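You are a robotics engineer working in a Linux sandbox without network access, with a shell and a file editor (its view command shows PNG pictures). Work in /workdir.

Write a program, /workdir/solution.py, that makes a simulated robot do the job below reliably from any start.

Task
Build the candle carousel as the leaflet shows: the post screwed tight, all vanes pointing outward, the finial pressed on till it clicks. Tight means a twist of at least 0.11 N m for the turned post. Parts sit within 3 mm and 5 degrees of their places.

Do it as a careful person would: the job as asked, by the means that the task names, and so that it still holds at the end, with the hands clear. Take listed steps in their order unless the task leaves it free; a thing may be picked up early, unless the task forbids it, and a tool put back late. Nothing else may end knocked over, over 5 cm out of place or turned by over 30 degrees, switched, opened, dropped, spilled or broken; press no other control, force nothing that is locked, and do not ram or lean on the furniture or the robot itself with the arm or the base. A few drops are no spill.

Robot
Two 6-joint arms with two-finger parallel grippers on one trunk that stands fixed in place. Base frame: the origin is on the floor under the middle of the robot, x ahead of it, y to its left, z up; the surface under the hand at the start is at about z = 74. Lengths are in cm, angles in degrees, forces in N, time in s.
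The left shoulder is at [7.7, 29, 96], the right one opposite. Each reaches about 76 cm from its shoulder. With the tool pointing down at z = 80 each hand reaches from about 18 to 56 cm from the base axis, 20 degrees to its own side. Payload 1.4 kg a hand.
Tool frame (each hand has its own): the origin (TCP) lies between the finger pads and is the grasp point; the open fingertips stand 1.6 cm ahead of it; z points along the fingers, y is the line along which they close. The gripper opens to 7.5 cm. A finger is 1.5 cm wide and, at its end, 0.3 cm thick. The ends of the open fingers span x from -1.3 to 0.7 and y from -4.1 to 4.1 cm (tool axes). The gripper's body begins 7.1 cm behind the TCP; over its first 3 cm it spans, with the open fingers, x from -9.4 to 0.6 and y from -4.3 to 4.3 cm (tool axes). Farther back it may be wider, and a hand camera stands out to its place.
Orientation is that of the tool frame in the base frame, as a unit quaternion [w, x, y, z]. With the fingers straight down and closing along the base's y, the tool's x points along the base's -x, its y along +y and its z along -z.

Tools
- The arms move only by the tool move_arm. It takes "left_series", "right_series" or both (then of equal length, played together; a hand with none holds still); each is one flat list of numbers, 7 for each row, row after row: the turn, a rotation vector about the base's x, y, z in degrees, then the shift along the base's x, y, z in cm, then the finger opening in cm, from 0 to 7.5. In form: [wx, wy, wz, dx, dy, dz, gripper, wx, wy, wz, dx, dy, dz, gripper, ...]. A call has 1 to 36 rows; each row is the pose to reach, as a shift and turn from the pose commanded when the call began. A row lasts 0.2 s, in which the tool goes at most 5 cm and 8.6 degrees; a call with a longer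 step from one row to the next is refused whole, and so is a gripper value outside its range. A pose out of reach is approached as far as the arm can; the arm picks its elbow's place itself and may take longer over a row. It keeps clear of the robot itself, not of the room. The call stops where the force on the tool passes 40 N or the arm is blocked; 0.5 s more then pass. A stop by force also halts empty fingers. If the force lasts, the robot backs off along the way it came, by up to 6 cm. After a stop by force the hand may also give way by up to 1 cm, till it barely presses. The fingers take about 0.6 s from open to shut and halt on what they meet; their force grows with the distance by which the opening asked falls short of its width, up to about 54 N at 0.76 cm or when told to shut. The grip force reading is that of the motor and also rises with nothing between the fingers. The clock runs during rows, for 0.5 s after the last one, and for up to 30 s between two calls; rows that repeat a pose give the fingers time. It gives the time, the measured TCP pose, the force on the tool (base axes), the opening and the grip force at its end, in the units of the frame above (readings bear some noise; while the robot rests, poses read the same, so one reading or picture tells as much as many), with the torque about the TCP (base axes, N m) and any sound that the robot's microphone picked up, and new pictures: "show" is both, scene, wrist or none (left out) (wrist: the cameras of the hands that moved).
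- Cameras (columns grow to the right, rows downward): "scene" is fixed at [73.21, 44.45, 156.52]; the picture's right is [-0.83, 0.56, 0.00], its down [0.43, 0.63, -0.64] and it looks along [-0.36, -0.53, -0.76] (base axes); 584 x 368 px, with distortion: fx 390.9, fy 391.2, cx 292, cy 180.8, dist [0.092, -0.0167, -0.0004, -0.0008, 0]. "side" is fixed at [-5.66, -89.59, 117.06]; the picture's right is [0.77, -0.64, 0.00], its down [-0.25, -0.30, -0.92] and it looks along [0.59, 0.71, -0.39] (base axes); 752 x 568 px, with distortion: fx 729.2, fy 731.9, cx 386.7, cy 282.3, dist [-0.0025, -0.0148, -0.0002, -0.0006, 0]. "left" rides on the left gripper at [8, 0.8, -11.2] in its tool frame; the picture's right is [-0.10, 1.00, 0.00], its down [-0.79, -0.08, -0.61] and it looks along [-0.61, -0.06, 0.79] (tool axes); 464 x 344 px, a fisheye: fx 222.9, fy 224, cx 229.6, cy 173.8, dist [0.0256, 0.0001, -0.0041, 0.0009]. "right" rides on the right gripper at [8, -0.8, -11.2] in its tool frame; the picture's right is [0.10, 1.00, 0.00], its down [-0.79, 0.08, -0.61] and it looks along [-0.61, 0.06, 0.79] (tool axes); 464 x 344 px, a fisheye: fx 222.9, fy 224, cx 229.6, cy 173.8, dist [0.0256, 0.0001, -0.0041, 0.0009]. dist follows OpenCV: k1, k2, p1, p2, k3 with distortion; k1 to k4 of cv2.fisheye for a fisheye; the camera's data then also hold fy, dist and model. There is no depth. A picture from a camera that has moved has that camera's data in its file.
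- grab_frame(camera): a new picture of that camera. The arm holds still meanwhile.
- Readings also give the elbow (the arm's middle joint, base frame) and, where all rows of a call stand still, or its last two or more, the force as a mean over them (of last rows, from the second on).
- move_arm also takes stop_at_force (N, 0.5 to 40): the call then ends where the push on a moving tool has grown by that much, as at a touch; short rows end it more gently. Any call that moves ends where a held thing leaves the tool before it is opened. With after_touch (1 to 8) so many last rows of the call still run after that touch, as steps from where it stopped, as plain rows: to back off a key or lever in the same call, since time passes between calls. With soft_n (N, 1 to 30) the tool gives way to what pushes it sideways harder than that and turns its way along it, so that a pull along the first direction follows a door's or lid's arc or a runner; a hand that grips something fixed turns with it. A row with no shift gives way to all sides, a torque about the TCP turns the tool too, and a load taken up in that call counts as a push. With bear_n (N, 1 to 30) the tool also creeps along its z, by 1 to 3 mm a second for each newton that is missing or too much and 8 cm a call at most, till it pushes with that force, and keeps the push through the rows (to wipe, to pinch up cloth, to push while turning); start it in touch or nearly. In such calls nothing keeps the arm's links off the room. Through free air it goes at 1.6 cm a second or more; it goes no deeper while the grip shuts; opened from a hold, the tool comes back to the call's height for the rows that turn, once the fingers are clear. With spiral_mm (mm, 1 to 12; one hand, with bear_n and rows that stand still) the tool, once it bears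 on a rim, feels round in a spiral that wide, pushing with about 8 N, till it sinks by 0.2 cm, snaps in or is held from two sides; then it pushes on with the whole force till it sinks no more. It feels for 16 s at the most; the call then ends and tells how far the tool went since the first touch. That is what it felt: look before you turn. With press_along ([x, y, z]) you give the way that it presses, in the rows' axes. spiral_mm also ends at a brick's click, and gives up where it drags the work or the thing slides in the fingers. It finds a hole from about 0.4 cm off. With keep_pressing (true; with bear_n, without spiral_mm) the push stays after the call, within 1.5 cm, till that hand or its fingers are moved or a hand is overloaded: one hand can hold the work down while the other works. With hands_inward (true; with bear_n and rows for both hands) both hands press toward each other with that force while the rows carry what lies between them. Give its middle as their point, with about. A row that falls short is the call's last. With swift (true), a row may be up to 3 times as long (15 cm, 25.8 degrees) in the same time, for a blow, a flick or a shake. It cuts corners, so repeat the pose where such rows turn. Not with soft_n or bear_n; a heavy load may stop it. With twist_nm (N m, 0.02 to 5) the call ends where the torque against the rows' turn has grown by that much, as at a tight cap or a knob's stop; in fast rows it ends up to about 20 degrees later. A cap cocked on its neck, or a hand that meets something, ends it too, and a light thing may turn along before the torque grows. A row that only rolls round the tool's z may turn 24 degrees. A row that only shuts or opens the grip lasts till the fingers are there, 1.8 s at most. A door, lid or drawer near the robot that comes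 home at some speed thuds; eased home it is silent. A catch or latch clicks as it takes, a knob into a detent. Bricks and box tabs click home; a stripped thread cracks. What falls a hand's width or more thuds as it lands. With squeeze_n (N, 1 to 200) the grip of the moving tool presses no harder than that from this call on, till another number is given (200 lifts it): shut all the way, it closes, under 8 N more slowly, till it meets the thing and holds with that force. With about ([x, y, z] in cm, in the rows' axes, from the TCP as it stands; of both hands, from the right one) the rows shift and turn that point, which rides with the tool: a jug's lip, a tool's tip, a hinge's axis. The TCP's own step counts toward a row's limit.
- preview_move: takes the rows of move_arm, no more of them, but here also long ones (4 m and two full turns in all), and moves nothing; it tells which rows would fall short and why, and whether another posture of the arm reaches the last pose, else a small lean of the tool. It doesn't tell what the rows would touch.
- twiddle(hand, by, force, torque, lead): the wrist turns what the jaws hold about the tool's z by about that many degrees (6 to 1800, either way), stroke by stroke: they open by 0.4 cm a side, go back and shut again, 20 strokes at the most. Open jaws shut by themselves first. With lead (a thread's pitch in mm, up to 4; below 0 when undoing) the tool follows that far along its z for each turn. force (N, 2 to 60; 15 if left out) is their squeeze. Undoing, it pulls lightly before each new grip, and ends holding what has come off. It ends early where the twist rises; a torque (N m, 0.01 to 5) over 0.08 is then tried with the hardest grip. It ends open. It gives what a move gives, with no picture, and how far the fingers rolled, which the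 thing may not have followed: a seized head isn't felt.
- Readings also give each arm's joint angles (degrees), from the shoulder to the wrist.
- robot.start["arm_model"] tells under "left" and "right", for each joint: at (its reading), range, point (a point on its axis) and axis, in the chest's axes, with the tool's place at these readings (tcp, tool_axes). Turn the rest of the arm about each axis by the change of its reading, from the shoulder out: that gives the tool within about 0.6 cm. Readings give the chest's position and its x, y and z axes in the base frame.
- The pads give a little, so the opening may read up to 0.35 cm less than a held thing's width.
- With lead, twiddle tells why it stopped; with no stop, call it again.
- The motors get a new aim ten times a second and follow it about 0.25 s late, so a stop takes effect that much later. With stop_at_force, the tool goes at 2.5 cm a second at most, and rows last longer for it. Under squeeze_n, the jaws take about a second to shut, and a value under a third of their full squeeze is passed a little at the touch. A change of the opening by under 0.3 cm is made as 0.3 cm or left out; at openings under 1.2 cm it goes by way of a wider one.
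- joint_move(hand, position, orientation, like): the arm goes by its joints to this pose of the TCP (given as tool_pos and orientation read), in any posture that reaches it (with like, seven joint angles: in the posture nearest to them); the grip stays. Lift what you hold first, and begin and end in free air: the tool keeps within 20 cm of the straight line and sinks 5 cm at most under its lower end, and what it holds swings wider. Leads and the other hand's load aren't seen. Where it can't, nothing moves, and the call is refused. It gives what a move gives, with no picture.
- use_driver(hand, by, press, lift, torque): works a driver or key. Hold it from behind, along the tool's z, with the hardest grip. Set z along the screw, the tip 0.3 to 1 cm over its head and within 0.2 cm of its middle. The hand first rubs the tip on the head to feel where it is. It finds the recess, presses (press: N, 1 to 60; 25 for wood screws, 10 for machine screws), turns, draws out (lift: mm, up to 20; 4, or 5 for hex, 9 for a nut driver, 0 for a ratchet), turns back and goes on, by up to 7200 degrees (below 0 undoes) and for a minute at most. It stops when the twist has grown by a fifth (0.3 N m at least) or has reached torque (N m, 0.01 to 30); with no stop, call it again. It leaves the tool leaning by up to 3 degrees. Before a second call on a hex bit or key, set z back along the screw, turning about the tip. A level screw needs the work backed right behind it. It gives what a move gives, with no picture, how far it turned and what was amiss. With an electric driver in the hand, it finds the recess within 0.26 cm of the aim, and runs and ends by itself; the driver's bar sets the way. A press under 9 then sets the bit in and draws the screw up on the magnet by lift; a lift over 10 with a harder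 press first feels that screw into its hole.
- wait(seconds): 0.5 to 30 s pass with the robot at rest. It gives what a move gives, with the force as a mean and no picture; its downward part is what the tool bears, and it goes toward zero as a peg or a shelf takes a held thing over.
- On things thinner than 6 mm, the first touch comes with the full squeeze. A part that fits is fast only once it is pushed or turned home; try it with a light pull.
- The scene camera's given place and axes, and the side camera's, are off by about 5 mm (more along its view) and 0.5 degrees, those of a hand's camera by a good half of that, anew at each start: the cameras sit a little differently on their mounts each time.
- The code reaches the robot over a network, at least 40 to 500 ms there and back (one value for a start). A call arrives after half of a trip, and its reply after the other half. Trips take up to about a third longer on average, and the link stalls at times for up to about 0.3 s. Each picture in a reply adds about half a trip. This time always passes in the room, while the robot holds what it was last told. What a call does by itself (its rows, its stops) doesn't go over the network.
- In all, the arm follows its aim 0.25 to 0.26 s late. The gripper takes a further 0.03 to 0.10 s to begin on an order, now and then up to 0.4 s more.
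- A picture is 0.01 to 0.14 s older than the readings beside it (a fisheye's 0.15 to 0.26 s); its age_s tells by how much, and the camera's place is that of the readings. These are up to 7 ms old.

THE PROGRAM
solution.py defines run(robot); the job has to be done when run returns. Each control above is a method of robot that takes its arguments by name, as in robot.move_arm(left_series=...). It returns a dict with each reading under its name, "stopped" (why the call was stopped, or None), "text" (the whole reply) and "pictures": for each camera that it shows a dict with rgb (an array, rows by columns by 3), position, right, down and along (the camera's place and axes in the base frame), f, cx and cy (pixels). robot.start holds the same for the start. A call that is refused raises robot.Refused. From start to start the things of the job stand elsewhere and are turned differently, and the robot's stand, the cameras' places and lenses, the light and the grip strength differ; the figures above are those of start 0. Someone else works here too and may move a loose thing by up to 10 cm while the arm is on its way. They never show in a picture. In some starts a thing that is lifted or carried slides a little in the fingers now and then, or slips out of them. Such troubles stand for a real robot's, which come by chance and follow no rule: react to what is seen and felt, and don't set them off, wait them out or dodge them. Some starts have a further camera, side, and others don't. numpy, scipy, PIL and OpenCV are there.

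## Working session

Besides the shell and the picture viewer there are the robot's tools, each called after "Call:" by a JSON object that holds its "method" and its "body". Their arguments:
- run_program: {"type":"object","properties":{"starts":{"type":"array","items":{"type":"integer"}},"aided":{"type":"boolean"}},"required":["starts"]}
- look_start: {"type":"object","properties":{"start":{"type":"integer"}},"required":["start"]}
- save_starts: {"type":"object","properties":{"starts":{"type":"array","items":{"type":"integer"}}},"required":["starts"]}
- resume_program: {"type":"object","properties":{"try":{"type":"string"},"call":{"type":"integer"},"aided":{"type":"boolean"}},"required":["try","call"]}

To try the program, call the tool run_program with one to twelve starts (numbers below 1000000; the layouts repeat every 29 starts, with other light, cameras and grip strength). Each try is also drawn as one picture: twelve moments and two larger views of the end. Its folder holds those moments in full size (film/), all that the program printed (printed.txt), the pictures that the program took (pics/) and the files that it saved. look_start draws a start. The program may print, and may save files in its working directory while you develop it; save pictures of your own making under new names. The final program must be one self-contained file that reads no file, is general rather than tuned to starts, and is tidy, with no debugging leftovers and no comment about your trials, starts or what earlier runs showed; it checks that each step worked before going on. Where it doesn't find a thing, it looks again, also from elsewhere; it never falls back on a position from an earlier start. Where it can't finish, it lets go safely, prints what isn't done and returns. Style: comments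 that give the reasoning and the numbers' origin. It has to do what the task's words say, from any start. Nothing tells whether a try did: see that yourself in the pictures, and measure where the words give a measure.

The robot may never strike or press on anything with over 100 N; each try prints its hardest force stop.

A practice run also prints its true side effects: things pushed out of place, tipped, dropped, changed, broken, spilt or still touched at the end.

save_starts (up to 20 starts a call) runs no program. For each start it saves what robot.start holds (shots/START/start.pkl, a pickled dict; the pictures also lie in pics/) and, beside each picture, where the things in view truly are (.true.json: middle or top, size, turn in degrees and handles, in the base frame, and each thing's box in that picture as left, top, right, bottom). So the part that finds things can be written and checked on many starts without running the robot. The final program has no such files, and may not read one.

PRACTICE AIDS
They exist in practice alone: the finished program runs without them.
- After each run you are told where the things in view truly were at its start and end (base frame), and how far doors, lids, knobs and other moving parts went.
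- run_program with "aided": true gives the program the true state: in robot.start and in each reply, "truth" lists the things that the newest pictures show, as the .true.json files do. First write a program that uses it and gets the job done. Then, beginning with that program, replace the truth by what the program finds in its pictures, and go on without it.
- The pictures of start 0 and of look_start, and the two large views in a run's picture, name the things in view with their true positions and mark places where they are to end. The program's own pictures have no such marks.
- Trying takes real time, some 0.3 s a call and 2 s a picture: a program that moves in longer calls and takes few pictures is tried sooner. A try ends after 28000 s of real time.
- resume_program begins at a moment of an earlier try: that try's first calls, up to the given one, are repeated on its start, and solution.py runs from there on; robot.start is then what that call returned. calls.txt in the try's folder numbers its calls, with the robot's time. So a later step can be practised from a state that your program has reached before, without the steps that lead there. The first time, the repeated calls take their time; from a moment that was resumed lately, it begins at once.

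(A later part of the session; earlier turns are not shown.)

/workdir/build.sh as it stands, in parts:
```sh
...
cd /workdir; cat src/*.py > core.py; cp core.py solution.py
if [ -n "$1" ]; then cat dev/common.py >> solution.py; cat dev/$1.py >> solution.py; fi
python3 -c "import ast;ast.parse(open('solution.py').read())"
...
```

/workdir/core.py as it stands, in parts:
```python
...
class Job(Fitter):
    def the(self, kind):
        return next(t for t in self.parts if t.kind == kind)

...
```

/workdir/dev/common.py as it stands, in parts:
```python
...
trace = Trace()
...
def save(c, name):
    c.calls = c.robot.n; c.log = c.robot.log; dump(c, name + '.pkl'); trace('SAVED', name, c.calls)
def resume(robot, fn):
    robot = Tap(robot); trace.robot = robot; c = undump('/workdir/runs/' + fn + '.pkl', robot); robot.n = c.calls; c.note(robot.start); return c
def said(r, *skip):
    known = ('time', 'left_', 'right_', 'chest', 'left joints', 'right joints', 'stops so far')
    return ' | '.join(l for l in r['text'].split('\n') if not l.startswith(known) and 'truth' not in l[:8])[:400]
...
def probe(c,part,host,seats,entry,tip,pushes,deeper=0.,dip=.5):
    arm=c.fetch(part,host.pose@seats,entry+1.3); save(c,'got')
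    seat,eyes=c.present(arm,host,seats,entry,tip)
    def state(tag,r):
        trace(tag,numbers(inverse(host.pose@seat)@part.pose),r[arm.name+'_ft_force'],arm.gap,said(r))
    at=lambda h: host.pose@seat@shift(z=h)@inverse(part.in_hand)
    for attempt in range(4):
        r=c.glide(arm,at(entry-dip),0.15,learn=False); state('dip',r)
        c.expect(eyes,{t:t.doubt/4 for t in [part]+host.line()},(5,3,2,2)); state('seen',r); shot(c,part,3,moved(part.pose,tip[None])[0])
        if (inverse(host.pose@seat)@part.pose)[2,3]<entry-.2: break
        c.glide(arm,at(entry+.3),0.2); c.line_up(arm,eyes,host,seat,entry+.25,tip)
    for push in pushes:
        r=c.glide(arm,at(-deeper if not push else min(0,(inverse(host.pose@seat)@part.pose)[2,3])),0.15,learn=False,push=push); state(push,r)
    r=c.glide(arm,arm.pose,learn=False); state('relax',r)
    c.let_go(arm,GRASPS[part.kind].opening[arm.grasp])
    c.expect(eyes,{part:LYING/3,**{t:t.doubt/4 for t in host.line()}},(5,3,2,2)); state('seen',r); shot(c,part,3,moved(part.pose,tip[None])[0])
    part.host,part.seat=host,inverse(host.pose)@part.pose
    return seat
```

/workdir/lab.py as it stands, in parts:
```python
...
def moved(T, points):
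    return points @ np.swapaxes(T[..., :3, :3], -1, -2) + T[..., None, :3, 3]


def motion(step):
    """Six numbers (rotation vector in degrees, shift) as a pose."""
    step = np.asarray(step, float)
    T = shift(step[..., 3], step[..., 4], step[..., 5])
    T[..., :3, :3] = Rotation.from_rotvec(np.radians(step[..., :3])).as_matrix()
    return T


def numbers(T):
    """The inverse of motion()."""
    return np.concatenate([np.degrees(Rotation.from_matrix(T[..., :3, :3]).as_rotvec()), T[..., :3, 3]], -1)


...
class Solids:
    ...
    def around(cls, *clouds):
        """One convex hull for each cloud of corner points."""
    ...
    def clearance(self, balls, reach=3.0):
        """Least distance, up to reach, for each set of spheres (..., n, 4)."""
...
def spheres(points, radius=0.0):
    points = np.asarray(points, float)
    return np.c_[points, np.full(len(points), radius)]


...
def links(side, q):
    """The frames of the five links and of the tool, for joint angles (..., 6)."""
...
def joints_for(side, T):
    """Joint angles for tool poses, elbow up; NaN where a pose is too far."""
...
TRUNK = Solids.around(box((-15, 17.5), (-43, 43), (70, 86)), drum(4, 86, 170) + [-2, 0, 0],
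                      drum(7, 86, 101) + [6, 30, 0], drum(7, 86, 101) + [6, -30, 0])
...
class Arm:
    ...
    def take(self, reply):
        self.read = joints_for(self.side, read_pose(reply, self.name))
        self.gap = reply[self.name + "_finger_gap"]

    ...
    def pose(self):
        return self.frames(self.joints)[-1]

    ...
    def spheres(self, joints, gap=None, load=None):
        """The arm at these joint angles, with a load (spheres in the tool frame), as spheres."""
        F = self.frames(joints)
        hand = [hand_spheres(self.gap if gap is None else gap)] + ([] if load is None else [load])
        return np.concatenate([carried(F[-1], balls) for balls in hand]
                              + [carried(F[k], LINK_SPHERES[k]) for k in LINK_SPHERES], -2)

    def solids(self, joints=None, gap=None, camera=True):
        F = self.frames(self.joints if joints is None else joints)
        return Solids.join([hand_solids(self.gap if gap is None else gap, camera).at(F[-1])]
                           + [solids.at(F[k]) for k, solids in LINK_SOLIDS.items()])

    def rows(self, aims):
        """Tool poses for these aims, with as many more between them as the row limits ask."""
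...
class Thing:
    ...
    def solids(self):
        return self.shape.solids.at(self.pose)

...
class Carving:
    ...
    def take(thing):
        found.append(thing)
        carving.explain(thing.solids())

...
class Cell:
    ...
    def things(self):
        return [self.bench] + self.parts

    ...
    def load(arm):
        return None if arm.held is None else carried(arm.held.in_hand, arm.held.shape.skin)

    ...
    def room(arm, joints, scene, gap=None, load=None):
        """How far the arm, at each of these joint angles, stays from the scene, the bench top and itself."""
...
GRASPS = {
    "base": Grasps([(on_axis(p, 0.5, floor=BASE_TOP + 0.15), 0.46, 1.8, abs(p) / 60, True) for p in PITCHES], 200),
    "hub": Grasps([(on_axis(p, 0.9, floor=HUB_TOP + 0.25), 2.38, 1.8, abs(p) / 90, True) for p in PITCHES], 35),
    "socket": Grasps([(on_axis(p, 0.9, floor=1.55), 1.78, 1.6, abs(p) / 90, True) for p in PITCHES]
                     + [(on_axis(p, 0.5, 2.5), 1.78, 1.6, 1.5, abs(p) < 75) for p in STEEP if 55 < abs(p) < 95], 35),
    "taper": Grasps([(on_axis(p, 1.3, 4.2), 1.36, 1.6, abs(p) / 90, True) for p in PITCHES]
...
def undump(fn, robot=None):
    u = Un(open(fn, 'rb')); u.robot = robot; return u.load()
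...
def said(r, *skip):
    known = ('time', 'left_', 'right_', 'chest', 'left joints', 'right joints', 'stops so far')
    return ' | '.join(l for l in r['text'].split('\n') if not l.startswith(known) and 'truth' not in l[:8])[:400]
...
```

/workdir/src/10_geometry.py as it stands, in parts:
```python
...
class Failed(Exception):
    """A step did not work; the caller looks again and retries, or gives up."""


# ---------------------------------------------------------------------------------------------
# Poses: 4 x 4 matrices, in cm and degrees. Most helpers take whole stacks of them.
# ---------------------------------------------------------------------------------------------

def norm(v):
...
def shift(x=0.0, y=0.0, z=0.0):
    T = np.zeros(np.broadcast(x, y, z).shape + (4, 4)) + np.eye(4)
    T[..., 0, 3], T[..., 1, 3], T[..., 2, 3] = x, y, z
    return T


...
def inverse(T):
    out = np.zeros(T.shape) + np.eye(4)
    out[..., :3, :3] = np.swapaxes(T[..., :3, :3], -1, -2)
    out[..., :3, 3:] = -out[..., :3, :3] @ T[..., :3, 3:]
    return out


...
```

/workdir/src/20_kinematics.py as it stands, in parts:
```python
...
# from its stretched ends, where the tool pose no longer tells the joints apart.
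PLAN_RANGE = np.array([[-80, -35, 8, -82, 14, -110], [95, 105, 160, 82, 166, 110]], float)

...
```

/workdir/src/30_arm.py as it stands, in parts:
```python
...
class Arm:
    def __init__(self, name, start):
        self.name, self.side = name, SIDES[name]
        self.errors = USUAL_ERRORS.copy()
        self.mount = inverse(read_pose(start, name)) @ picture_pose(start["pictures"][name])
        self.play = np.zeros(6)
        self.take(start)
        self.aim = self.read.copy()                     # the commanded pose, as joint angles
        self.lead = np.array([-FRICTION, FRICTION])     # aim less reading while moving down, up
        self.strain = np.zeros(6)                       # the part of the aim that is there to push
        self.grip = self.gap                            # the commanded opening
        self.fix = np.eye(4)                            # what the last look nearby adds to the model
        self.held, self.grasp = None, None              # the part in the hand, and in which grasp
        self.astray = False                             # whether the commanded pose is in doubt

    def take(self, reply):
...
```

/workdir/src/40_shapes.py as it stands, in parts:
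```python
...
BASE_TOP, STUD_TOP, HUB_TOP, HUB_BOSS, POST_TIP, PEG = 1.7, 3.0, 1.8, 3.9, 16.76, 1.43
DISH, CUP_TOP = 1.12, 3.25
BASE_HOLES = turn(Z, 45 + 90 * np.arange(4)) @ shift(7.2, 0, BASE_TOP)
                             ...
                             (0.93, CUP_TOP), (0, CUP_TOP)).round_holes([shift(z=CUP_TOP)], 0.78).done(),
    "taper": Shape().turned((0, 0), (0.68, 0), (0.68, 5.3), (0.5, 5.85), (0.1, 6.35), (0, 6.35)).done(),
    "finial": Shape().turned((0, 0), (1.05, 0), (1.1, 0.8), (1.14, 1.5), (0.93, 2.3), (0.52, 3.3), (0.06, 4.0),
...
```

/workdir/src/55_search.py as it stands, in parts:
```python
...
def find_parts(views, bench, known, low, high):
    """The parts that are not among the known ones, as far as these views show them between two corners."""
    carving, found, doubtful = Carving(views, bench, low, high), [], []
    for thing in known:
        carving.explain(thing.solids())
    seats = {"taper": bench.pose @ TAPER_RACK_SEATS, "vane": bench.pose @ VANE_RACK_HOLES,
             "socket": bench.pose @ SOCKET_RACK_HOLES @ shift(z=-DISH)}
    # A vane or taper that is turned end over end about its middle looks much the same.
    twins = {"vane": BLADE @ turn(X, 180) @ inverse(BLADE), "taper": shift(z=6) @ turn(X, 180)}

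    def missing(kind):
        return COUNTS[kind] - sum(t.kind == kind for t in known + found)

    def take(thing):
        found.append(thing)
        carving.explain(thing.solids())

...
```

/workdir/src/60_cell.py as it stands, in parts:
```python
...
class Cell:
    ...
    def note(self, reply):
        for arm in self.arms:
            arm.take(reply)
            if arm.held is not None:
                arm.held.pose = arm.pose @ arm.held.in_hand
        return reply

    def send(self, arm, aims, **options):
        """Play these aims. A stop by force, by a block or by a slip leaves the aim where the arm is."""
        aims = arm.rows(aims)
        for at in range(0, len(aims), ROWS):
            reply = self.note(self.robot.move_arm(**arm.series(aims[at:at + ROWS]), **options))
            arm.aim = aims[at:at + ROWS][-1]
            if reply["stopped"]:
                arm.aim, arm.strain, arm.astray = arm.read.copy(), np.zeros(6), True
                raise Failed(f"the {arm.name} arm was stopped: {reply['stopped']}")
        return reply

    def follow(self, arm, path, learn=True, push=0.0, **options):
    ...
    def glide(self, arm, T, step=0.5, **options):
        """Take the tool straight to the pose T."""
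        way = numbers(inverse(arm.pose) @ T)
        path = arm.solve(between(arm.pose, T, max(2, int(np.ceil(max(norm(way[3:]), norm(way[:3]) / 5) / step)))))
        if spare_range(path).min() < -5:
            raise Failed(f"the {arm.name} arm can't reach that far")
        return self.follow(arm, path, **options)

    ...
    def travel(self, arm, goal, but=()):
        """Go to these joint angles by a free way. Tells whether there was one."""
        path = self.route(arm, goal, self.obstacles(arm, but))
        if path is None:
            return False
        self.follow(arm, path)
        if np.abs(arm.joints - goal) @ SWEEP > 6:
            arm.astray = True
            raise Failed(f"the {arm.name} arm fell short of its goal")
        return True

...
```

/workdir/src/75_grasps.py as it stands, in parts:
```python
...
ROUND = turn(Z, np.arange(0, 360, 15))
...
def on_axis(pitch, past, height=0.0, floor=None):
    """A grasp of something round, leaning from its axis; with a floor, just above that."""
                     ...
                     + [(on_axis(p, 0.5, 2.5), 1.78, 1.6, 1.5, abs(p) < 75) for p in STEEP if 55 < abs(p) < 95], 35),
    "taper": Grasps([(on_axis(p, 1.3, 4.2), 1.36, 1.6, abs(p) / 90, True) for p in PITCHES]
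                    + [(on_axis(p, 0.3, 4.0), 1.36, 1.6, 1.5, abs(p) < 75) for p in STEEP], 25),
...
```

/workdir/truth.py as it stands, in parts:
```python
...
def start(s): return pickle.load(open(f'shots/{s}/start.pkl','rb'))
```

```bash
cd /workdir && cat > t14.py <<'EOF'
from lab import *
c0=undump('runs/020_start0/sock4.pkl'); c=undump('runs/021_start0/got.pkl'); arm=c0.arms[1]
tap=[t for t in c0.parts if t.kind=='taper'][0]; print(tap.pose[:3,3])
for n,k,kw,r in c.log:
    if k=='move_arm' and 'right_series' in kw:
        arm.take(r); q=arm.joints
        print(n,len(kw['right_series'])//7,np.array(kw['right_series'][-7:]),arm.pose[:3,3],q,r['right_ft_force'],r['right_finger_gap'])
        B=arm.spheres(q)
        print('     ',sorted([(round(float(t.solids().clearance(B)),2),t.kind) for t in c0.things()])[:4], c0.arms[0].solids().clearance(B))
ims=[]
import glob
print(sorted(glob.glob('runs/021_start0/pics/*'))[:8])
EOF
OMP_NUM_THREADS=1 python3 t14.py
```

```text
[45.75  7.04 75.  ]
441 36 [-10.51  12.83 -48.92  15.96  20.5    1.44   2.96] [43.54  6.33 82.45] [45.37 44.66 83.01 22.62 98.43 20.73] [-8.8, -7.1, 1.2] 2.95
      [(1.11, 'taper'), (3.0, 'base'), (3.0, 'bench'), (3.0, 'finial')] -3.2811426313191303
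443 7 [-1.67  0.16 -0.63  1.36  0.3  -1.91  2.96] [44.81  6.83 80.54] [44.92 49.51 78.75 22.47 98.69 20.26] [-9.2, -8.1, 0.6] 2.95
      [(0.47, 'taper'), (2.71, 'bench'), (3.0, 'base'), (3.0, 'finial')] -1.9639601383724834
445 7 [-0.39 -0.48  1.12 -0.06  0.87 -1.13  2.96] [45.13  7.37 79.56] [45.15 51.88 76.75 22.16 98.75 19.88] [-7.8, -8.1, 1.6] 2.95
      [(0.2, 'taper'), (1.73, 'bench'), (3.0, 'base'), (3.0, 'finial')] -1.3711612145981835
446 4 [-1.05  1.43  0.57 -0.87 -0.71 -1.2   2.96] [45.1   7.29 79.13] [45.15 52.29 76.95 21.75 98.84 19.76] [0.3, 0.8, 2.9] 2.95
      [(0.28, 'taper'), (1.31, 'bench'), (3.0, 'base'), (3.0, 'finial')] -1.2702723051898541
447 4 [ 2.06 -1.91 -0.05  1.13  1.19  1.55  2.96] [45.57  7.9  79.77] [45.24 52.38 75.71 21.58 98.78 19.69] [-8.2, -8.8, 1.3] 2.95
      [(-0.1, 'taper'), (1.94, 'bench'), (3.0, 'base'), (3.0, 'finial')] -1.026579952714056
448 3 [0. 0. 0. 0. 0. 0. 0.] [46.    7.79 79.81] [45.14 52.68 75.21 21.43 99.67 19.16] [-4.4, -5.3, 2.0] 1.27
      [(-0.56, 'taper'), (2.04, 'bench'), (3.0, 'base'), (3.0, 'finial')] -0.6690809337717321
449 3 [0. 0. 0. 0. 0. 0. 0.] [46.01  7.79 79.81] [45.14 52.69 75.18 21.45 99.66 19.16] [-3.3, -5.6, 2.3] 1.27
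      [(-0.55, 'taper'), (2.04, 'bench'), (3.0, 'base'), (3.0, 'finial')] -0.6595509568847637
450 7 [ 2.41  0.6   0.06  0.62 -0.26  5.82  0.  ] [45.86  7.68 82.39] [44.48 50.85 71.87 27.73 97.52 19.03] [-1.4, 0.4, -5.3] 1.24
      [(0.05, 'taper'), (3.0, 'base'), (3.0, 'bench'), (3.0, 'finial')] -1.403532864706281
['runs/021_start0/pics/493_left.json', 'runs/021_start0/pics/493_left.png', 'runs/021_start0/pics/497_right.json', 'runs/021_start0/pics/497_right.png', 'runs/021_start0/pics/499_right.json', 'runs/021_start0/pics/499_right.png', 'runs/021_start0/pics/506_right.json', 'runs/021_start0/pics/506_right.png']
```

```bash
cd /workdir && cat > t14.py <<'EOF'
from lab import *
c0=undump('runs/020_start0/sock4.pkl'); c=undump('runs/021_start0/got.pkl'); arm=c.arms[1]
print(arm.lead, c0.arms[1].lead, numbers(arm.fix))
tap=[t for t in c0.parts if t.kind=='taper'][0]; print(numbers(tap.pose))
aim=c0.arms[1].aim; C=links(-1,aim)[-1]
for n,k,kw,r in c.log:
    if k=='move_arm' and 'right_series' in kw:
        arm.take(r); q=arm.joints
        row=np.array(kw['right_series'][-7:]); D=motion(np.r_[row[:3],0,0,0])@C; D[:3,3]=C[:3,3]+row[3:6]; C=D
        tip=moved(arm.pose,np.array([[0,0,1.55]]))[0]
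        print(n,tip,arm.read,joints_for(-1,C)-arm.read, r['right_joint angles'])
print(moved(tap.pose@GRASPS['taper'].poses[6],np.array([[0,0,1.55]])))
EOF
OMP_NUM_THREADS=1 python3 t14.py
```

```text
[[-0.05 -2.24 -0.27 -1.8  -0.55 -1.46]
 [ 0.65  1.19  1.26 -0.16  1.22  0.4 ]] [[-0.29 -2.08 -0.85 -1.23 -0.73 -0.74]
 [ 0.56  1.07  1.04  0.26  0.74  0.67]] [ 0.03 -0.12  0.2   0.1  -0.13 -0.31]
[-0.09  0.18  8.78 45.75  7.04 75.  ]
441 [44.15  6.76 80.9 ] [45.36 43.48 82.82 22.83 98.46 23.74] [ 0.37  0.98  0.4  -3.45  2.22 -2.25] [45.4, 43.5, 0.0, 82.8, 22.8, 98.5, 23.7]
443 [45.43  7.24 79.  ] [44.91 48.31 78.56 22.68 98.72 23.27] [ 0.35  1.46 -0.8  -1.94  2.94 -2.23] [44.9, 48.3, 0.0, 78.5, 22.7, 98.7, 23.2]
445 [45.75  7.79 78.01] [45.14 50.67 76.56 22.37 98.78 22.89] [ 0.96  1.4  -0.25 -2.65  3.25 -2.42] [45.2, 50.6, 0.0, 76.7, 22.2, 98.9, 22.8]
446 [45.72  7.7  77.58] [45.14 51.09 76.76 21.96 98.88 22.76] [ 0.96  0.99  1.87 -2.89  2.6  -2.64] [45.1, 51.1, 0.0, 76.7, 22.0, 98.8, 22.7]
447 [46.2   8.34 78.24] [45.23 51.17 75.52 21.78 98.81 22.69] [ 0.87  0.91  0.32 -2.71  2.65 -2.5 ] [45.2, 51.2, 0.0, 75.5, 21.8, 98.8, 22.6]
448 [46.66  8.22 78.29] [45.13 51.47 75.01 21.63 99.7  22.17] [ 0.97  0.6   0.83 -2.56  1.76 -1.98] [45.1, 51.5, 0.0, 74.9, 21.7, 99.7, 22.1]
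449 [46.67  8.22 78.29] [45.12 51.49 74.98 21.65 99.7  22.16] [ 0.98  0.59  0.86 -2.58  1.77 -1.97] [45.1, 51.5, 0.0, 74.9, 21.7, 99.7, 22.1]
450 [46.46  8.13 80.84] [44.47 49.64 71.67 27.94 97.55 22.04] [ 0.22 -2.9   0.36 -1.03  1.34 -1.89] [44.5, 49.6, 0.0, 71.8, 27.8, 97.6, 22.0]
[[46.48  7.15 78.12]]
```

```bash
cd /workdir && cat > t14.py <<'EOF'
from lab import *
c0=undump('runs/020_start0/sock3.pkl'); c=undump('runs/020_start0/sock4.pkl'); arm=c.arms[1]
aim=c0.arms[1].aim; C=links(-1,aim)[-1]
for n,k,kw,r in c.log:
    if n>396 and k=='move_arm' and 'right_series' in kw:
        arm.take(r); rows=np.array(kw['right_series']).reshape(-1,7)
        Ds=motion(np.c_[rows[:,:3],0*rows[:,:3]])@C; Ds[:,:3,3]=C[:3,3]+rows[:,3:6]; C=Ds[-1]; Q=joints_for(-1,Ds)
        print(n,len(rows),arm.read.round(0),joints_for(-1,C)-arm.read,Q.min(0).round(0),Q.max(0).round(0),said(r))
print(c.arms[1].aim-joints_for(-1,C))
import json
st=pickle.load(open('shots/0/start.pkl','rb')); print([j['range'] for j in st['arm_model']['right']['joints']] if 'joints' in st['arm_model']['right'] else st['arm_model']['right'])
EOF
OMP_NUM_THREADS=1 python3 t14.py | cut -c1-250
```

```text
398 24 [30. 63. 63.  5. 80. -5.] [ 0.42  1.75 -0.54 -1.15 -0.87 -0.72] [-6. -3. 62.  4. 80. -6.] [30. 64. 93. 69. 89.  2.] 
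400 7 [30. 70. 53.  8. 81. -5.] [ 0.6   1.81 -1.38  1.1   0.76  0.88] [30. 65. 52.  6. 81. -4.] [31. 71. 61.  9. 82. -4.] 
402 6 [31. 74. 46. 11. 81. -4.] [ 0.31  1.66 -0.87  0.64  0.68  0.78] [31. 72. 45. 10. 82. -4.] [31. 76. 51. 12. 82. -3.] 
403 3 [31. 74. 46. 11. 81. -4.] [ 0.29  1.55 -0.46  0.39  0.68  0.79] [31. 76. 45. 12. 82. -3.] [31. 76. 45. 12. 82. -3.] 
404 3 [31. 74. 45. 12. 81. -4.] [ 0.28  1.49 -0.35  0.33  0.68  0.79] [31. 76. 45. 12. 82. -3.] [31. 76. 45. 12. 82. -3.] 
405 8 [30. 72. 44. 16. 81. -4.] [-0.48 -2.99 -0.77  0.57 -0.9  -0.83] [30. 69. 44. 12. 80. -5.] [31. 74. 45. 16. 82. -3.] 
407 36 [ 24.   7. 154. -17.  57. -35.] [ 0.83  1.06  1.02 -2.67 -1.18  1.17] [ 18. -11.  49. -20.  56. -37.] [ 29.  68. 155.  14.  80.  -6.] 
408 4 [ 25.   9. 155. -19.  55. -34.] [ 0.8   0.68  0.74 -1.46 -0.86  1.02] [ 25.   9. 156. -21.  55. -34.] [ 25.  10. 156. -20.  55. -33.] 
412 5 [ 26.  13. 157. -28.  55. -32.] [ 0.2   0.49  0.54 -0.03 -0.92  0.42] [ 25.  11. 157. -28.  54. -33.] [ 26.  13. 158. -22.  54. -32.] 
413 4 [ 26.  11. 157. -28.  56. -31.] [ 0.23 -1.26  0.53 -0.09  0.52  0.84] [ 26.  10. 158. -28.  56. -31.] [ 26.  10. 158. -28.  57. -31.] 
414 4 [ 26.  12. 157. -28.  56. -31.] [ 0.27  0.63  0.5  -0.17  0.6   0.75] [ 26.  12. 158. -28.  57. -30.] [ 26.  13. 158. -28.  57. -30.] 
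415 4 [ 25.  11. 157. -28.  56. -31.] [ 0.34 -1.36  0.32  0.01  0.62 -0.89] [ 26.   9. 158. -28.  57. -32.] [ 26.  10. 158. -28.  57. -32.] 
418 4 [ 26.  12. 157. -28.  56. -31.] [ 0.14  1.01  0.24  0.04  0.28 -0.79] [ 26.  12. 158. -28.  57. -32.] [ 26.  13. 158. -28.  57. -32.] 
419 4 [ 26.  12. 157. -28.  56. -32.] [ 0.24  0.64  0.3  -0.08 -0.98 -0.45] [ 26.  13. 158. -28.  55. -33.] [ 26.  13. 158. -28.  55. -32.] 
420 4 [ 26.  11. 157. -28.  56. -32.] [ 0.22 -1.28  0.29 -0.2  -0.88  0.99] [ 26.   9. 158. -28.  55. -32.] [ 26.  10. 158. -28.  55. -31.] 
423 3 [ 24.  12. 157. -26.  54. -34.] [-0.16  0.87 -0.87  0.18 -0.77 -0.1 ] [ 24.  12. 156. -26.  54. -34.] [ 24.  13. 156. -26.  54. -34.] 
424 4 [ 24.  12. 156. -26.  54. -34.] [-0.1   0.68 -0.66 -1.62 -1.14 -0.16] [ 24.  13. 156. -27.  53. -34.] [ 24.  13. 156. -27.  53. -34.] 
425 4 [ 24.  12. 156. -26.  53. -35.] [-0.03  0.62 -0.51 -1.6  -0.71  0.06] [ 24.  13. 156. -27.  53. -35.] [ 24.  13. 156. -27.  53. -35.] 
426 4 [ 24.  12. 156. -26.  54. -34.] [-0.16  0.65 -0.53 -1.5   0.42  1.09] [ 24.  13. 156. -27.  54. -34.] [ 24.  13. 156. -27.  55. -33.] 
429 6 [ 25.  14. 157. -30.  54. -33.] [ 0.3   1.27  0.83 -1.42  0.82  0.76] [ 25.  14. 157. -31.  55. -33.] [ 25.  15. 158. -28.  55. -32.] 
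432 7 [ 26.  16. 157. -31.  55. -33.] [ 0.43  1.22 -0.7  -1.57  0.88  0.39] [ 26.  16. 156. -33.  55. -32.] [ 26.  18. 156. -31.  56. -32.] 
433 3 [ 25.  17. 158. -33.  55. -33.] [-0.34  1.87  0.83  2.56  2.48 -0.86] [ 25.  18. 158. -32.  57. -34.] [ 25.  19. 158. -30.  58. -34.] 
434 3 [ 26.  16. 157. -31.  56. -33.] [ 0.08  0.17  0.14  7.05  3.72 -0.96] [ 26.  16. 157. -27.  59. -34.] [ 26.  16. 158. -24.  60. -34.] 
435 3 [ 26.  16. 157. -31.  56. -33.] [-0.11 -1.57 -1.12  0.36  0.16 -1.05] [ 26.  14. 156. -31.  56. -34.] [ 26.  15. 157. -28.  58. -34.] 
436 3 [ 26.  16. 157. -31.  56. -33.] [ 0.01 -1.63 -1.09  0.24  0.18 -1.07] [ 26.  14. 156. -31.  56. -34.] [ 26.  14. 156. -31.  56. -34.] right hand out of reach, approached as far as the arm can: row 1 (row 1: the arm can't take that pose from thi
437 8 [ 20.   4. 157. -15.  53. -38.] [-0.02 -1.61  3.08 -3.67 -0.52 -1.  ] [ 20.   3. 158. -29.  52. -39.] [ 24.  12. 160. -19.  55. -34.] 
[ 0. -0. -0.  0.  0. -0.]
{'at': [14.82, 11.62, 0.0, 96.75, 71.17, 89.81, 14.45], 'range': [[-148.0, 173.0], [-88.0, 118.0], [0.0, 0.0], [2.0, 175.0], [-88.0, 88.0], [2.0, 178.0], [-118.0, 118.0]], 'point': [[6.0, -30.0, -4.09], [7.93, -29.49, 0.0], [7.93, -29.49, 0.0], [13.0
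```

```bash
cd /workdir && cat > t14.py <<'EOF'
from lab import *
c=undump('runs/020_start0/sock4.pkl'); arm=c.arms[1]
for n,k,kw,r in c.log:
    if n>406 and k=='move_arm' and 'right_series' in kw:
        arm.take(r); B=arm.spheres(arm.joints); cl=TRUNK.clearance(B[:,None],8)
        print(n,cl.min().round(2),B[np.argmin(cl)],c.room(arm,arm.joints,Solids.around()).round(2),end='; ')
        if n==436: print([l for l in r['text'].split('\n') if 'reach' in l], r['stopped'], [k for k in r])
import glob
for f in glob.glob('runs/*/*.pkl'):
    try: c=undump(f)
    except Exception: continue
    for e in getattr(c,'log',[]):
        for l in e[3]['text'].split('\n'):
            if ':' not in l[:22] or 'reach' in l or l.startswith('stopped'): 
                if l not in globals().setdefault('S',set()): S.add(l); print(f,e[0],l[:330])
EOF
OMP_NUM_THREADS=1 python3 t14.py | cut -c1-1200 | head -30
```

```text
407 4 [ 24.47 -17.1   87.01   2.1 ] 3.0; 408 4 [ 24.21 -15.16  88.04   2.1 ] 3.0; 412 3 [ 23.59 -16.21  85.14   2.1 ] 3.0; 413 4 [ 24.42 -14.51  87.74   2.1 ] 3.0; 414 4 [ 24.19 -14.6   87.2    2.1 ] 3.0; 415 4 [ 24.34 -14.58  87.71   2.1 ] 3.0; 418 4 [ 24.16 -14.62  87.3    2.1 ] 3.0; 419 4 [ 24.57 -13.07  89.14   2.1 ] 3.0; 420 4 [ 24.25 -14.58  87.74   2.1 ] 3.0; 423 4 [ 24.36 -15.09  87.28   2.1 ] 3.0; 424 4 [ 24.46 -15.05  87.3    2.1 ] 3.0; 425 4 [ 24.5  -15.07  87.31   2.1 ] 3.0; 426 4 [ 24.53 -14.98  87.34   2.1 ] 3.0; 429 4 [ 24.22 -14.78  86.7    2.1 ] 2.73; 432 4 [ 24.35 -14.55  86.1    2.1 ] 2.23; 433 4 [ 24.31 -14.82  85.9    2.1 ] 2.01; 434 4 [ 24.15 -14.63  86.     2.1 ] 2.14; 435 4 [ 24.2  -14.49  86.15   2.1 ] 2.33; 436 4 [ 24.22 -14.53  86.13   2.1 ] 2.28; ["right hand out of reach, approached as far as the arm can: row 1 (row 1: the arm can't take that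 pose from this posture; short by 0.0 cm and 3.0 degrees)"] None ['stopped', 'text', 'time', 'left_tool_pos', 'left_orientation', 'left_ft_force', 'left_mean force', 'left_moment', 'left_finger_gap', 'left_grasp_force', 'left_joint angles', 'left_elbow', 'right_tool_pos', 'right_orientation', 'right_ft_force', 'righ
437 3 [ 23.51 -18.72  87.13   2.1 ] 3.0; runs/015_start0/on.pkl 151 right joints allow a turn about the tool's z of: [120.0, -130.0]
runs/015_start0/on.pkl 152 left joints allow a turn about the tool's z of: [40.0, -10.0]
runs/015_start0/on.pkl 153 right joints allow a turn about the tool's z of: [150.0, -90.0]
runs/015_start0/on.pkl 154 taken
runs/015_start0/on.pkl 156 left joints allow a turn about the tool's z of: [50.0, -10.0]
runs/015_start0/on.pkl 158 left joints allow a turn about the tool's z of: [60.0, -10.0]
runs/015_start0/on.pkl 164 left joints allow a turn about the tool's z of: [50.0, 0.0]
runs/017_start0/failed.pkl 178 left joints allow a turn about the tool's z of: [70.0, -10.0]
runs/017_start0/failed.pkl 181 left joints allow a turn about the tool's z of: [30.0, -10.0]
runs/017_start0/failed.pkl 184 left joints allow a turn about the tool's z of: [120.0, -120.0]
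runs/014_start1/cleared.pkl 2 right joints allow a turn about the tool's z of: [120.0, -120.0]
runs/014_start1/cleared.pkl 3 left joints allow a turn about the tool's z of: [80.0, -160.0]
runs/014_start1/cleared.pkl 5 right joints allow a turn about the tool's z of: [50.0, -190.0]
runs/014_start1/cleared.pkl 7 left joints allow a turn about the tool's z of: [130.0, -110.0]
runs/014_start1/cleared.pkl 9 right joints allow a turn about the tool's z of: [80.0, -160.0]
runs/014_start1/cleared.pkl 11 left joints allow a turn about the tool's z of: [150.0, -90.0]
runs/014_start1/cleared.pkl 13 right joints allow a turn about the tool's z of: [170.0, -80.0]
runs/014_start1/cleared.pkl 15 left joints allow a turn about the tool's z of: [70.0, -170.0]
runs/014_start1/cleared.pkl 17 right joints allow a turn about the tool's z of: [190.0, -50.0]
runs/014_start1/cleared.pkl 19 left joints allow a turn about the tool's z of: [10.0, -230.0]
runs/014_start1/cleared.pkl 21 right joints allow a turn about the tool's z of: [180.0, -60.0]
runs/014_start1/cleared.pkl 23 left joints allow a turn about the tool's z of: [100.0, -130.0]
runs/014_start1/cleared.pkl 25 right joints allow a turn about the tool's z of: [180.0, -70.0]
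runs/014_start1/cleared.pkl 27 left joints allow a turn about the tool's z of: [100.0, -140.0]
runs/014_start1/cleared.pkl 29 right joints allow a turn about the tool's z of: [210.0, -30.0]
runs/014_start1/cleared.pkl 33 right joints allow a turn about the tool's z of: [160.0, -80.0]
runs/014_start1/cleared.pkl 35 left joints allow a turn about the tool's z of: [60.0, -180.0]
runs/014_start1/cleared.pkl 37 right joints allow a turn about the tool's z of: [90.0, -150.0]
runs/014_start1/cleared.pkl 39 left joints allow a turn about the tool's z of: [30.0, -210.0]
```

```bash
cd /workdir
python3 - <<'EOF'
p='src/20_kinematics.py'; s=open(p).read()
s=s.replace("[95, 105, 160, 82, 166, 110]","[95, 105, 148, 82, 166, 110]")
open(p,'w').write(s)
p='src/40_shapes.py'; s=open(p).read()
s=s.replace("(0.68, 5.3), (0.5, 5.85), (0.1, 6.35), (0, 6.35)","(0.68, 5.63), (0.5, 6.18), (0.1, 6.68), (0, 6.68)")
open(p,'w').write(s)
p='src/55_search.py'; s=open(p).read()
s=s.replace('"taper": shift(z=6) @','"taper": shift(z=6.3) @')
open(p,'w').write(s)
p='src/75_grasps.py'; s=open(p).read()
s=s.replace("on_axis(p, 1.3, 4.2)","on_axis(p, 1.3, 4.4)")
open(p,'w').write(s)
p='src/30_arm.py'; s=open(p).read()
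s=s.replace("""        self.astray = False                             # whether the commanded pose is in doubt
""","")
open(p,'w').write(s)
p='src/60_cell.py'; s=open(p).read()
s=s.replace("""                arm.aim, arm.strain, arm.astray = arm.read.copy(), np.zeros(6), True
                raise Failed(f"the {arm.name} arm was stopped: {reply['stopped']}")
        return reply
""","""                arm.aim, arm.strain = arm.read.copy(), np.zeros(6)
                raise Stopped(f"the {arm.name} arm was stopped: {reply['stopped']}")
            if "out of reach" in reply["text"]:
                trace("OUT OF REACH", arm.aim)
                self.renew_aim(arm)
        return reply

    def renew_aim(self, arm):
        \"\"\"Rows count from the commanded pose, which is unknown once a row fell short; this sets it anew.\"\"\"
        T = links(arm.side, arm.read)[-1]
        x, y, z, w = Rotation.from_matrix(T[:3, :3]).as_quat()
        arm.aim, arm.strain = arm.read.copy(), np.zeros(6)
        try:
            self.note(self.robot.joint_move(hand=arm.name, position=T[:3, 3].tolist(), orientation=[w, x, y, z],
                                            like=np.insert(arm.read, 2, 0).tolist()))
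        except self.robot.Refused as refusal:
            raise Failed(f"the {arm.name} arm can't go on from its pose: {refusal}")
""")
s=s.replace("""            arm.astray = True
""","")
open(p,'w').write(s)
p='src/10_geometry.py'; s=open(p).read()
s=s.replace('''or gives up."""

''','''or gives up."""


class Stopped(Failed):
    """The robot ended a move early."""

''',1)
open(p,'w').write(s)
p='dev/common.py'; s=open(p).read()
s=s.replace("""    for push in pushes:
""","""    else: raise Failed('no entry')
    for push in pushes:
        if np.hypot(*(inverse(host.pose@seat)@part.pose)[:2,3])>.5: raise Failed('slipped')
""")
s=s.replace("'left joints', 'right joints'","'left joints', 'right joints', 'taken'")
open(p,'w').write(s)
EOF
cat > dev/a6.py <<'EOF'
def run(robot):
    c=resume(robot,'020_start0/sock3'); robot=c.robot
    try:
        post=c.the('post'); base=c.the('base')
        for t in c.parts:
            if t.kind=='taper': t.pose=t.pose@shift(z=-.33)
        arm=c.arms[0]
        r=robot.move_arm(left_series=[0,0,0,0,0,1,arm.grip,0,0,3,0,0,2,arm.grip]); c.note(r); trace('before',arm.read,r['time']); c.renew_aim(arm); trace('after',arm.read,said(robot.log[-1][3]),robot.log[-1][3]['time'],arm.gap)
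        c.glide(arm,shift(z=2)@arm.pose); trace(arm.aim-arm.read,arm.gap)
        part=[t for t in c.parts if t.kind=='socket' and not t.host][0]
        used=[t.seat[:2,3] for t in c.parts if t.kind=='socket' and t.host]
        free=BASE_HOLES[cdist(BASE_HOLES[:,:2,3],used).min(1)>2]
        probe(c,part,base,(free[:,None]@shift(z=-DISH)@ROUND).reshape(-1,4,4),DISH,np.zeros(3),(0,)); save(c,'sock4')
        for k,(part,host) in enumerate(zip([t for t in c.parts if t.kind=='taper'],[t for t in c.parts if t.kind=='socket'])):
            probe(c,part,host,shift(z=1.4)@ROUND,CUP_TOP-1.4,np.zeros(3),(0,3,8),.3); save(c,'tap%d'%k)
        probe(c,c.the('hub'),post,shift(z=14.2)@ROUND,POST_TIP-14.2,np.zeros(3),(0,3),.3); save(c,'hub')
    except Failed as e: trace('FAILED',e); print('FAILED',e); save(c,'failed')
EOF
./build.sh a6
```

```text
(no output)
```

Call:
{"method": "resume_program", "body": {"try": "020_start0", "call": 396, "aided": true}}

```text
start 0: the program ran to its end; ended at 1241 s after 275 calls; force stops 0; side effects: car candle is still touched; picture: runs/022_start0/film.png
truly, at the start (base frame, cm): round carousel base middle [52.4, -12.8, 75.5], turned -4.0 degrees; brass candle socket middle [62.7, 5.5, 75.6], turned 167.0 degrees; small red taper middle [45.4, 28.8, 78.0], turned -90.0 degrees; brass candle socket middle [30.1, -2.5, 75.6], turned 57.0 degrees; small red taper middle [45.4, 21.6, 78.0], turned -90.0 degrees; brass candle socket middle [40.7, 13.4, 75.6], turned -101.0 degrees; small red taper middle [45.4, 14.4, 78.0], turned -90.0 degrees; brass candle socket middle [30.1, -10.2, 75.6], turned 79.0 degrees; small red taper middle [45.4, 7.2, 78.0], turned -90.0 degrees; vane hub middle [53.3, -29.1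, 76.4], turned -92.0 degrees; wooden vane middle [34.6, -17.0, 75.3], turned 81.0 degrees; wooden vane middle [33.6, -53.1, 75.8], turned -33.0 degrees; wooden vane middle [45.7, -45.8, 75.3], turned 100.0 degrees; wooden vane middle [29.6, -32.0, 75.3], turned -76.0 degrees; wooden vane middle [58.4, -42.2, 75.3], turned -62.0 degrees; wooden vane middle [54.3, -58.1, 75.3], turned 164.0 degrees
truly, at the end (base frame, cm): round carousel base middle [35.6, -7.4, 75.5], turned 163.0 degrees; brass candle socket middle [29.3, -10.7, 76.3], turned 166.0 degrees; small red taper middle [29.4, -11.9, 79.6], turned 84.0 degrees; brass candle socket middle [42.0, -3.9, 76.3], turned 106.0 degrees; small red taper middle [32.6, 0.1, 79.6], turned 68.0 degrees; brass candle socket middle [32.2, -1.0, 76.3], turned 140.0 degrees; small red taper middle [42.0, -3.9, 79.6], turned 81.0 degrees; brass candle socket middle [39.1, -13.7, 76.3], turned 6.0 degrees; small red taper middle [39.1, -13.7, 79.6], turned -11.0 degrees; vane hub middle [53.3, -29.1, 76.4], turned -92.0 degrees; wooden vane middle [42.1, -66.3, 75.3], turned -39.0 degrees; wooden vane middle [33.6, -53.1, 75.8], turned -33.0 degrees; wooden vane middle [45.7, -45.8, 75.3], turned 100.0 degrees; wooden vane middle [29.6, -32.0, 75.3], turned -76.0 degrees; wooden vane middle [58.4, -42.2, 75.3], turned -62.0 degrees; wooden vane middle [54.3, -58.1, 75.3], turned 164.0 degrees
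FAILED slipped
```

```bash
cd /workdir && cut -c1-200 runs/022_start0/trace.txt | grep -v -e look -e trim
```

```text
[397 140s] before [ 38.06  18.47 126.73   3.67  57.18 -41.69] 800.8
[398 140s] after [ 37.98  18.57 126.86   3.72  57.01 -41.36]  801.7 3.44
[399 141s] [-0.3  -1.26 -1.61  1.39 -0.89 -0.48] 3.44
[399 142s] pick socket left 8 [63.1  5.4 75.7] 44
[406 150s] closed 0.6 1.84 [-0.04  0.17  0.04 -0.12 -0.04 -0.06]
[408 152s] put socket [ 43.9 -24.4  74. ] 0
[412 162s] down [ 0.02 -0.31  0.06 -0.01 -0.05 -0.18]
[415 165s] pick socket right 3 [ 43.8 -23.5  75.6] 24
[425 178s] closed 1.7 1.88 [-0.16  0.85 -0.29  0.33  0.02  0.11]
[427 180s] SAVED got 427
[431 192s] off [-0.16 -0.06  0.78] 1.1
[437 199s] off [-0.05 -0.02 -0.  ] 0.6
[438 202s] dip [ 0.51  0.15  0.06  0.02 -0.04  0.75] [-7.6, -1.7, 4.9] 1.86 
[440 203s] seen [ 0.68  0.14  0.13  0.05 -0.02  0.78] [-7.6, -1.7, 4.9] 1.86 
[441 207s] 0 [-0.12 -0.    0.02  0.06  0.01  0.01] [2.3, -2.5, 4.6] 1.86 
[442 209s] relax [-0.12 -0.    0.02  0.06  0.01  0.  ] [1.3, -3.5, 5.2] 1.86 
[446 213s] seen [-0.26 -0.21  0.43  0.04 -0.03 -0.01] [1.3, -3.5, 5.2] 3.36 
[446 213s] SAVED sock4 446
[446 214s] pick taper right 6 [45.8  7.  78. ] 34
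[455 230s] closed 0.9 1.27 [-0.07 -0.46 -0.09 -0.02 -0.14  0.15]
[457 233s] SAVED got 457
[461 244s] off [-0.1  -0.02  0.86] 0.5
[467 250s] off [ 0.12  0.13 -0.19] 0.7
[472 254s] off [-0.07  0.04  0.01] 0.4
[476 257s] off [-0.   -0.06  0.15] 0.4
[477 259s] dip [ 0.06 -0.02 -0.15  0.02 -0.01  1.27] [0.7, -0.9, 4.2] 1.27 
[479 260s] seen [-0.15  0.34 -0.3  -0.03 -0.03  1.31] [0.7, -0.9, 4.2] 1.27 
[480 264s] 0 [-0.09 -0.22 -0.06 -0.01 -0.05  0.01] [-0.2, 0.1, 6.5] 1.27 
[481 265s] 3 [ 0.51 -0.02 -0.24 -0.04 -0.03 -0.  ] [-6.1, -2.0, 4.8] 1.27 
[482 267s] 8 [-0.    0.44  0.22 -0.1  -0.01 -0.03] [7.1, 0.5, 4.6] 1.27 
[483 269s] relax [-0.45  0.17  0.28 -0.03 -0.07  0.07] [6.8, -0.5, -2.8] 1.27 
[487 273s] seen [ 0.06  0.06  0.43 -0.01 -0.02  0.03] [6.8, -0.5, -2.8] 2.97 
[487 273s] SAVED tap0 487
[487 273s] pick taper left 3 [45.8 14.3 78. ] 24
[495 282s] closed 0.8 1.26 [-0.17 -0.05 -0.43 -0.05  0.09  0.01]
[497 283s] SAVED got 497
[502 293s] off [0.14 0.19 1.11] 1.9
[508 298s] off [0.27 0.14 0.08] 0.6
[513 305s] off [ 0.03 -0.07 -0.11] 1.1
[518 312s] off [ 0.02 -0.07 -0.09] 0.4
[519 315s] dip [-0.15 -0.64 -0.1   0.19 -0.05  1.95] [8.2, -2.2, 8.5] 1.26 
[521 316s] seen [ 0.03 -0.97  0.42  0.05 -0.05  2.03] [8.2, -2.2, 8.5] 1.26 
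[524 320s] off [ 0.1  -0.04 -0.37] 1.2
[529 328s] off [ 0.07 -0.04 -0.39] 1.3
[534 334s] off [ 0.14 -0.11 -0.38] 1.4
[539 341s] off [-0.04 -0.02 -0.28] 1.8
[540 343s] dip [-0.19  0.09 -0.15  0.04  0.01  1.45] [-0.4, -1.4, 3.3] 1.26 
[542 345s] seen [ 0.7  -0.75 -0.33  0.26  0.17  1.56] [-0.4, -1.4, 3.3] 1.26 
[543 349s] 0 [ 0.47 -0.72  0.08  0.2   0.14  0.2 ] [-1.6, -0.3, 5.1] 1.26 
[544 350s] 3 [ 0.28 -0.5  -0.13  0.27  0.12  0.1 ] [-6.8, 3.2, 5.2] 1.26 
[545 352s] 8 [-0.1  -0.53 -0.09  0.13  0.03 -0.01] [-10.6, 4.3, 11.2] 1.26 
[546 354s] relax [ 0.09 -0.59 -0.11  0.08  0.1   0.12] [-9.4, 2.7, 2.5] 1.26 
[550 358s] seen [ 0.91 -3.32 -1.21  0.32  0.07  0.16] [-9.4, 2.7, 2.5] 2.95 
[550 358s] SAVED tap1 550
[550 358s] pick taper left 1 [45.8 21.5 78. ] 12
[557 366s] closed 0.5 1.3 [ 0.03  0.35 -0.08  0.05  0.07  0.13]
[559 368s] SAVED got 559
[561 373s] off [-0.03  0.22  0.97] 1.7
[566 380s] off [ 0.21  0.06 -0.14] 1.3
[570 384s] off [-0.01  0.18  0.13] 1.8
[574 387s] off [ 0.11 -0.09  0.11] 1.2
[575 390s] dip [ 0.51 -1.11  0.02  0.29 -0.2   2.  ] [3.3, 0.9, 8.9] 1.3 
[576 391s] seen [ 1.27 -1.    0.31  0.3  -0.13  2.06] [3.3, 0.9, 8.9] 1.3 
[578 393s] off [0.21 0.2  0.22] 2.2
[582 397s] off [ 0.08 -0.05  0.04] 1.6
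[586 401s] off [0.06 0.09 0.02] 2.6
[590 407s] off [ 0.02  0.12 -0.02] 3.2
[591 410s] dip [ 0.47 -0.01 -0.12  0.02  0.07  2.01] [7.1, -4.4, 0.6] 1.3 
[592 410s] seen [ 1.18 -1.04 -0.23  0.16  0.21  2.01] [7.1, -4.4, 0.6] 1.3 
[594 413s] off [ 0.25  0.14 -0.24] 1.6
[598 417s] off [ 0.05 -0.11  0.11] 0.9
[602 420s] off [-0.02 -0.05  0.13] 1.0
[603 422s] dip [-0.14 -0.13 -0.16  0.12 -0.01  1.42] [-6.1, 6.7, -0.3] 1.3 
[604 422s] seen [-0.09 -0.19 -0.07  0.09 -0.06  1.41] [-6.1, 6.7, -0.3] 1.3 
[605 426s] 0 [-0.15 -0.42  0.16  0.22 -0.11  0.22] [0.1, 3.7, 6.3] 1.3 
[606 428s] 3 [-0.67 -0.27  0.04  0.21 -0.29  0.02] [1.2, 0.1, 10.1] 1.3 
[607 431s] 8 [-0.72 -0.27 -0.21  0.2  -0.3  -0.03] [-4.7, 6.2, 11.3] 1.3 
[608 433s] relax [-0.46 -0.19 -0.57  0.14 -0.2   0.07] [-7.0, 6.6, 2.6] 1.3 
[611 436s] seen [-0.75  2.62 -0.66  0.06 -0.34  0.1 ] [-7.0, 6.6, 2.6] 3.01 
[611 436s] SAVED tap2 611
[611 436s] pick taper left 0 [45.8 28.7 78.1] 1
[618 443s] closed 0.4 1.3 [ 0.04  0.48 -0.35 -0.01  0.11  0.14]
[620 445s] SAVED got 620
[624 456s] off [-0.33  0.64  2.2 ] 1.7
[629 465s] off [ 0.17 -0.27  0.03] 1.9
[633 473s] off [ 0.19 -0.3   0.01] 1.3
[637 480s] off [ 0.16 -0.28  0.  ] 1.0
[638 482s] dip [-0.44 -0.03  0.07  0.14 -0.33  2.24] [5.8, -12.0, 4.1] 1.3 
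[639 483s] seen [-0.64 -0.09 -0.18  0.19 -0.33  2.16] [5.8, -12.0, 4.1] 1.3 
[641 486s] off [ 0.3  -0.16  0.03] 2.1
[645 492s] off [-0.06  0.1   0.05] 1.9
[649 498s] off [ 0.2  -0.13  0.04] 2.3
[653 505s] off [ 0.17 -0.16  0.03] 2.6
[654 508s] dip [-0.48 -0.03  0.12  0.15 -0.23  2.08] [4.4, -12.2, 3.3] 1.3 
[655 509s] seen [-0.85 -0.06 -0.01  0.18 -0.27  2.08] [4.4, -12.2, 3.3] 1.3 
[657 511s] off [-0.33  0.09  0.08] 0.3
[661 515s] off [ 0.21 -0.28  0.04] 1.7
[664 518s] off [ 0.1  -0.31 -0.02] 3.6
[668 524s] off [ 0.22 -0.15 -0.03] 1.1
[669 527s] dip [ 0.51 -0.05  0.26 -0.03  0.15  1.4 ] [-7.1, 11.1, -0.5] 1.29 
[670 528s] seen [ 0.93 -0.18  1.13 -0.07  0.22  1.43] [-7.1, 11.1, -0.5] 1.29 
[671 532s] 0 [ 0.94  0.72  0.32 -0.4   0.43  0.19] [1.8, -1.0, 7.4] 1.29 
[671 532s] FAILED slipped
[671 532s] SAVED failed 671
```

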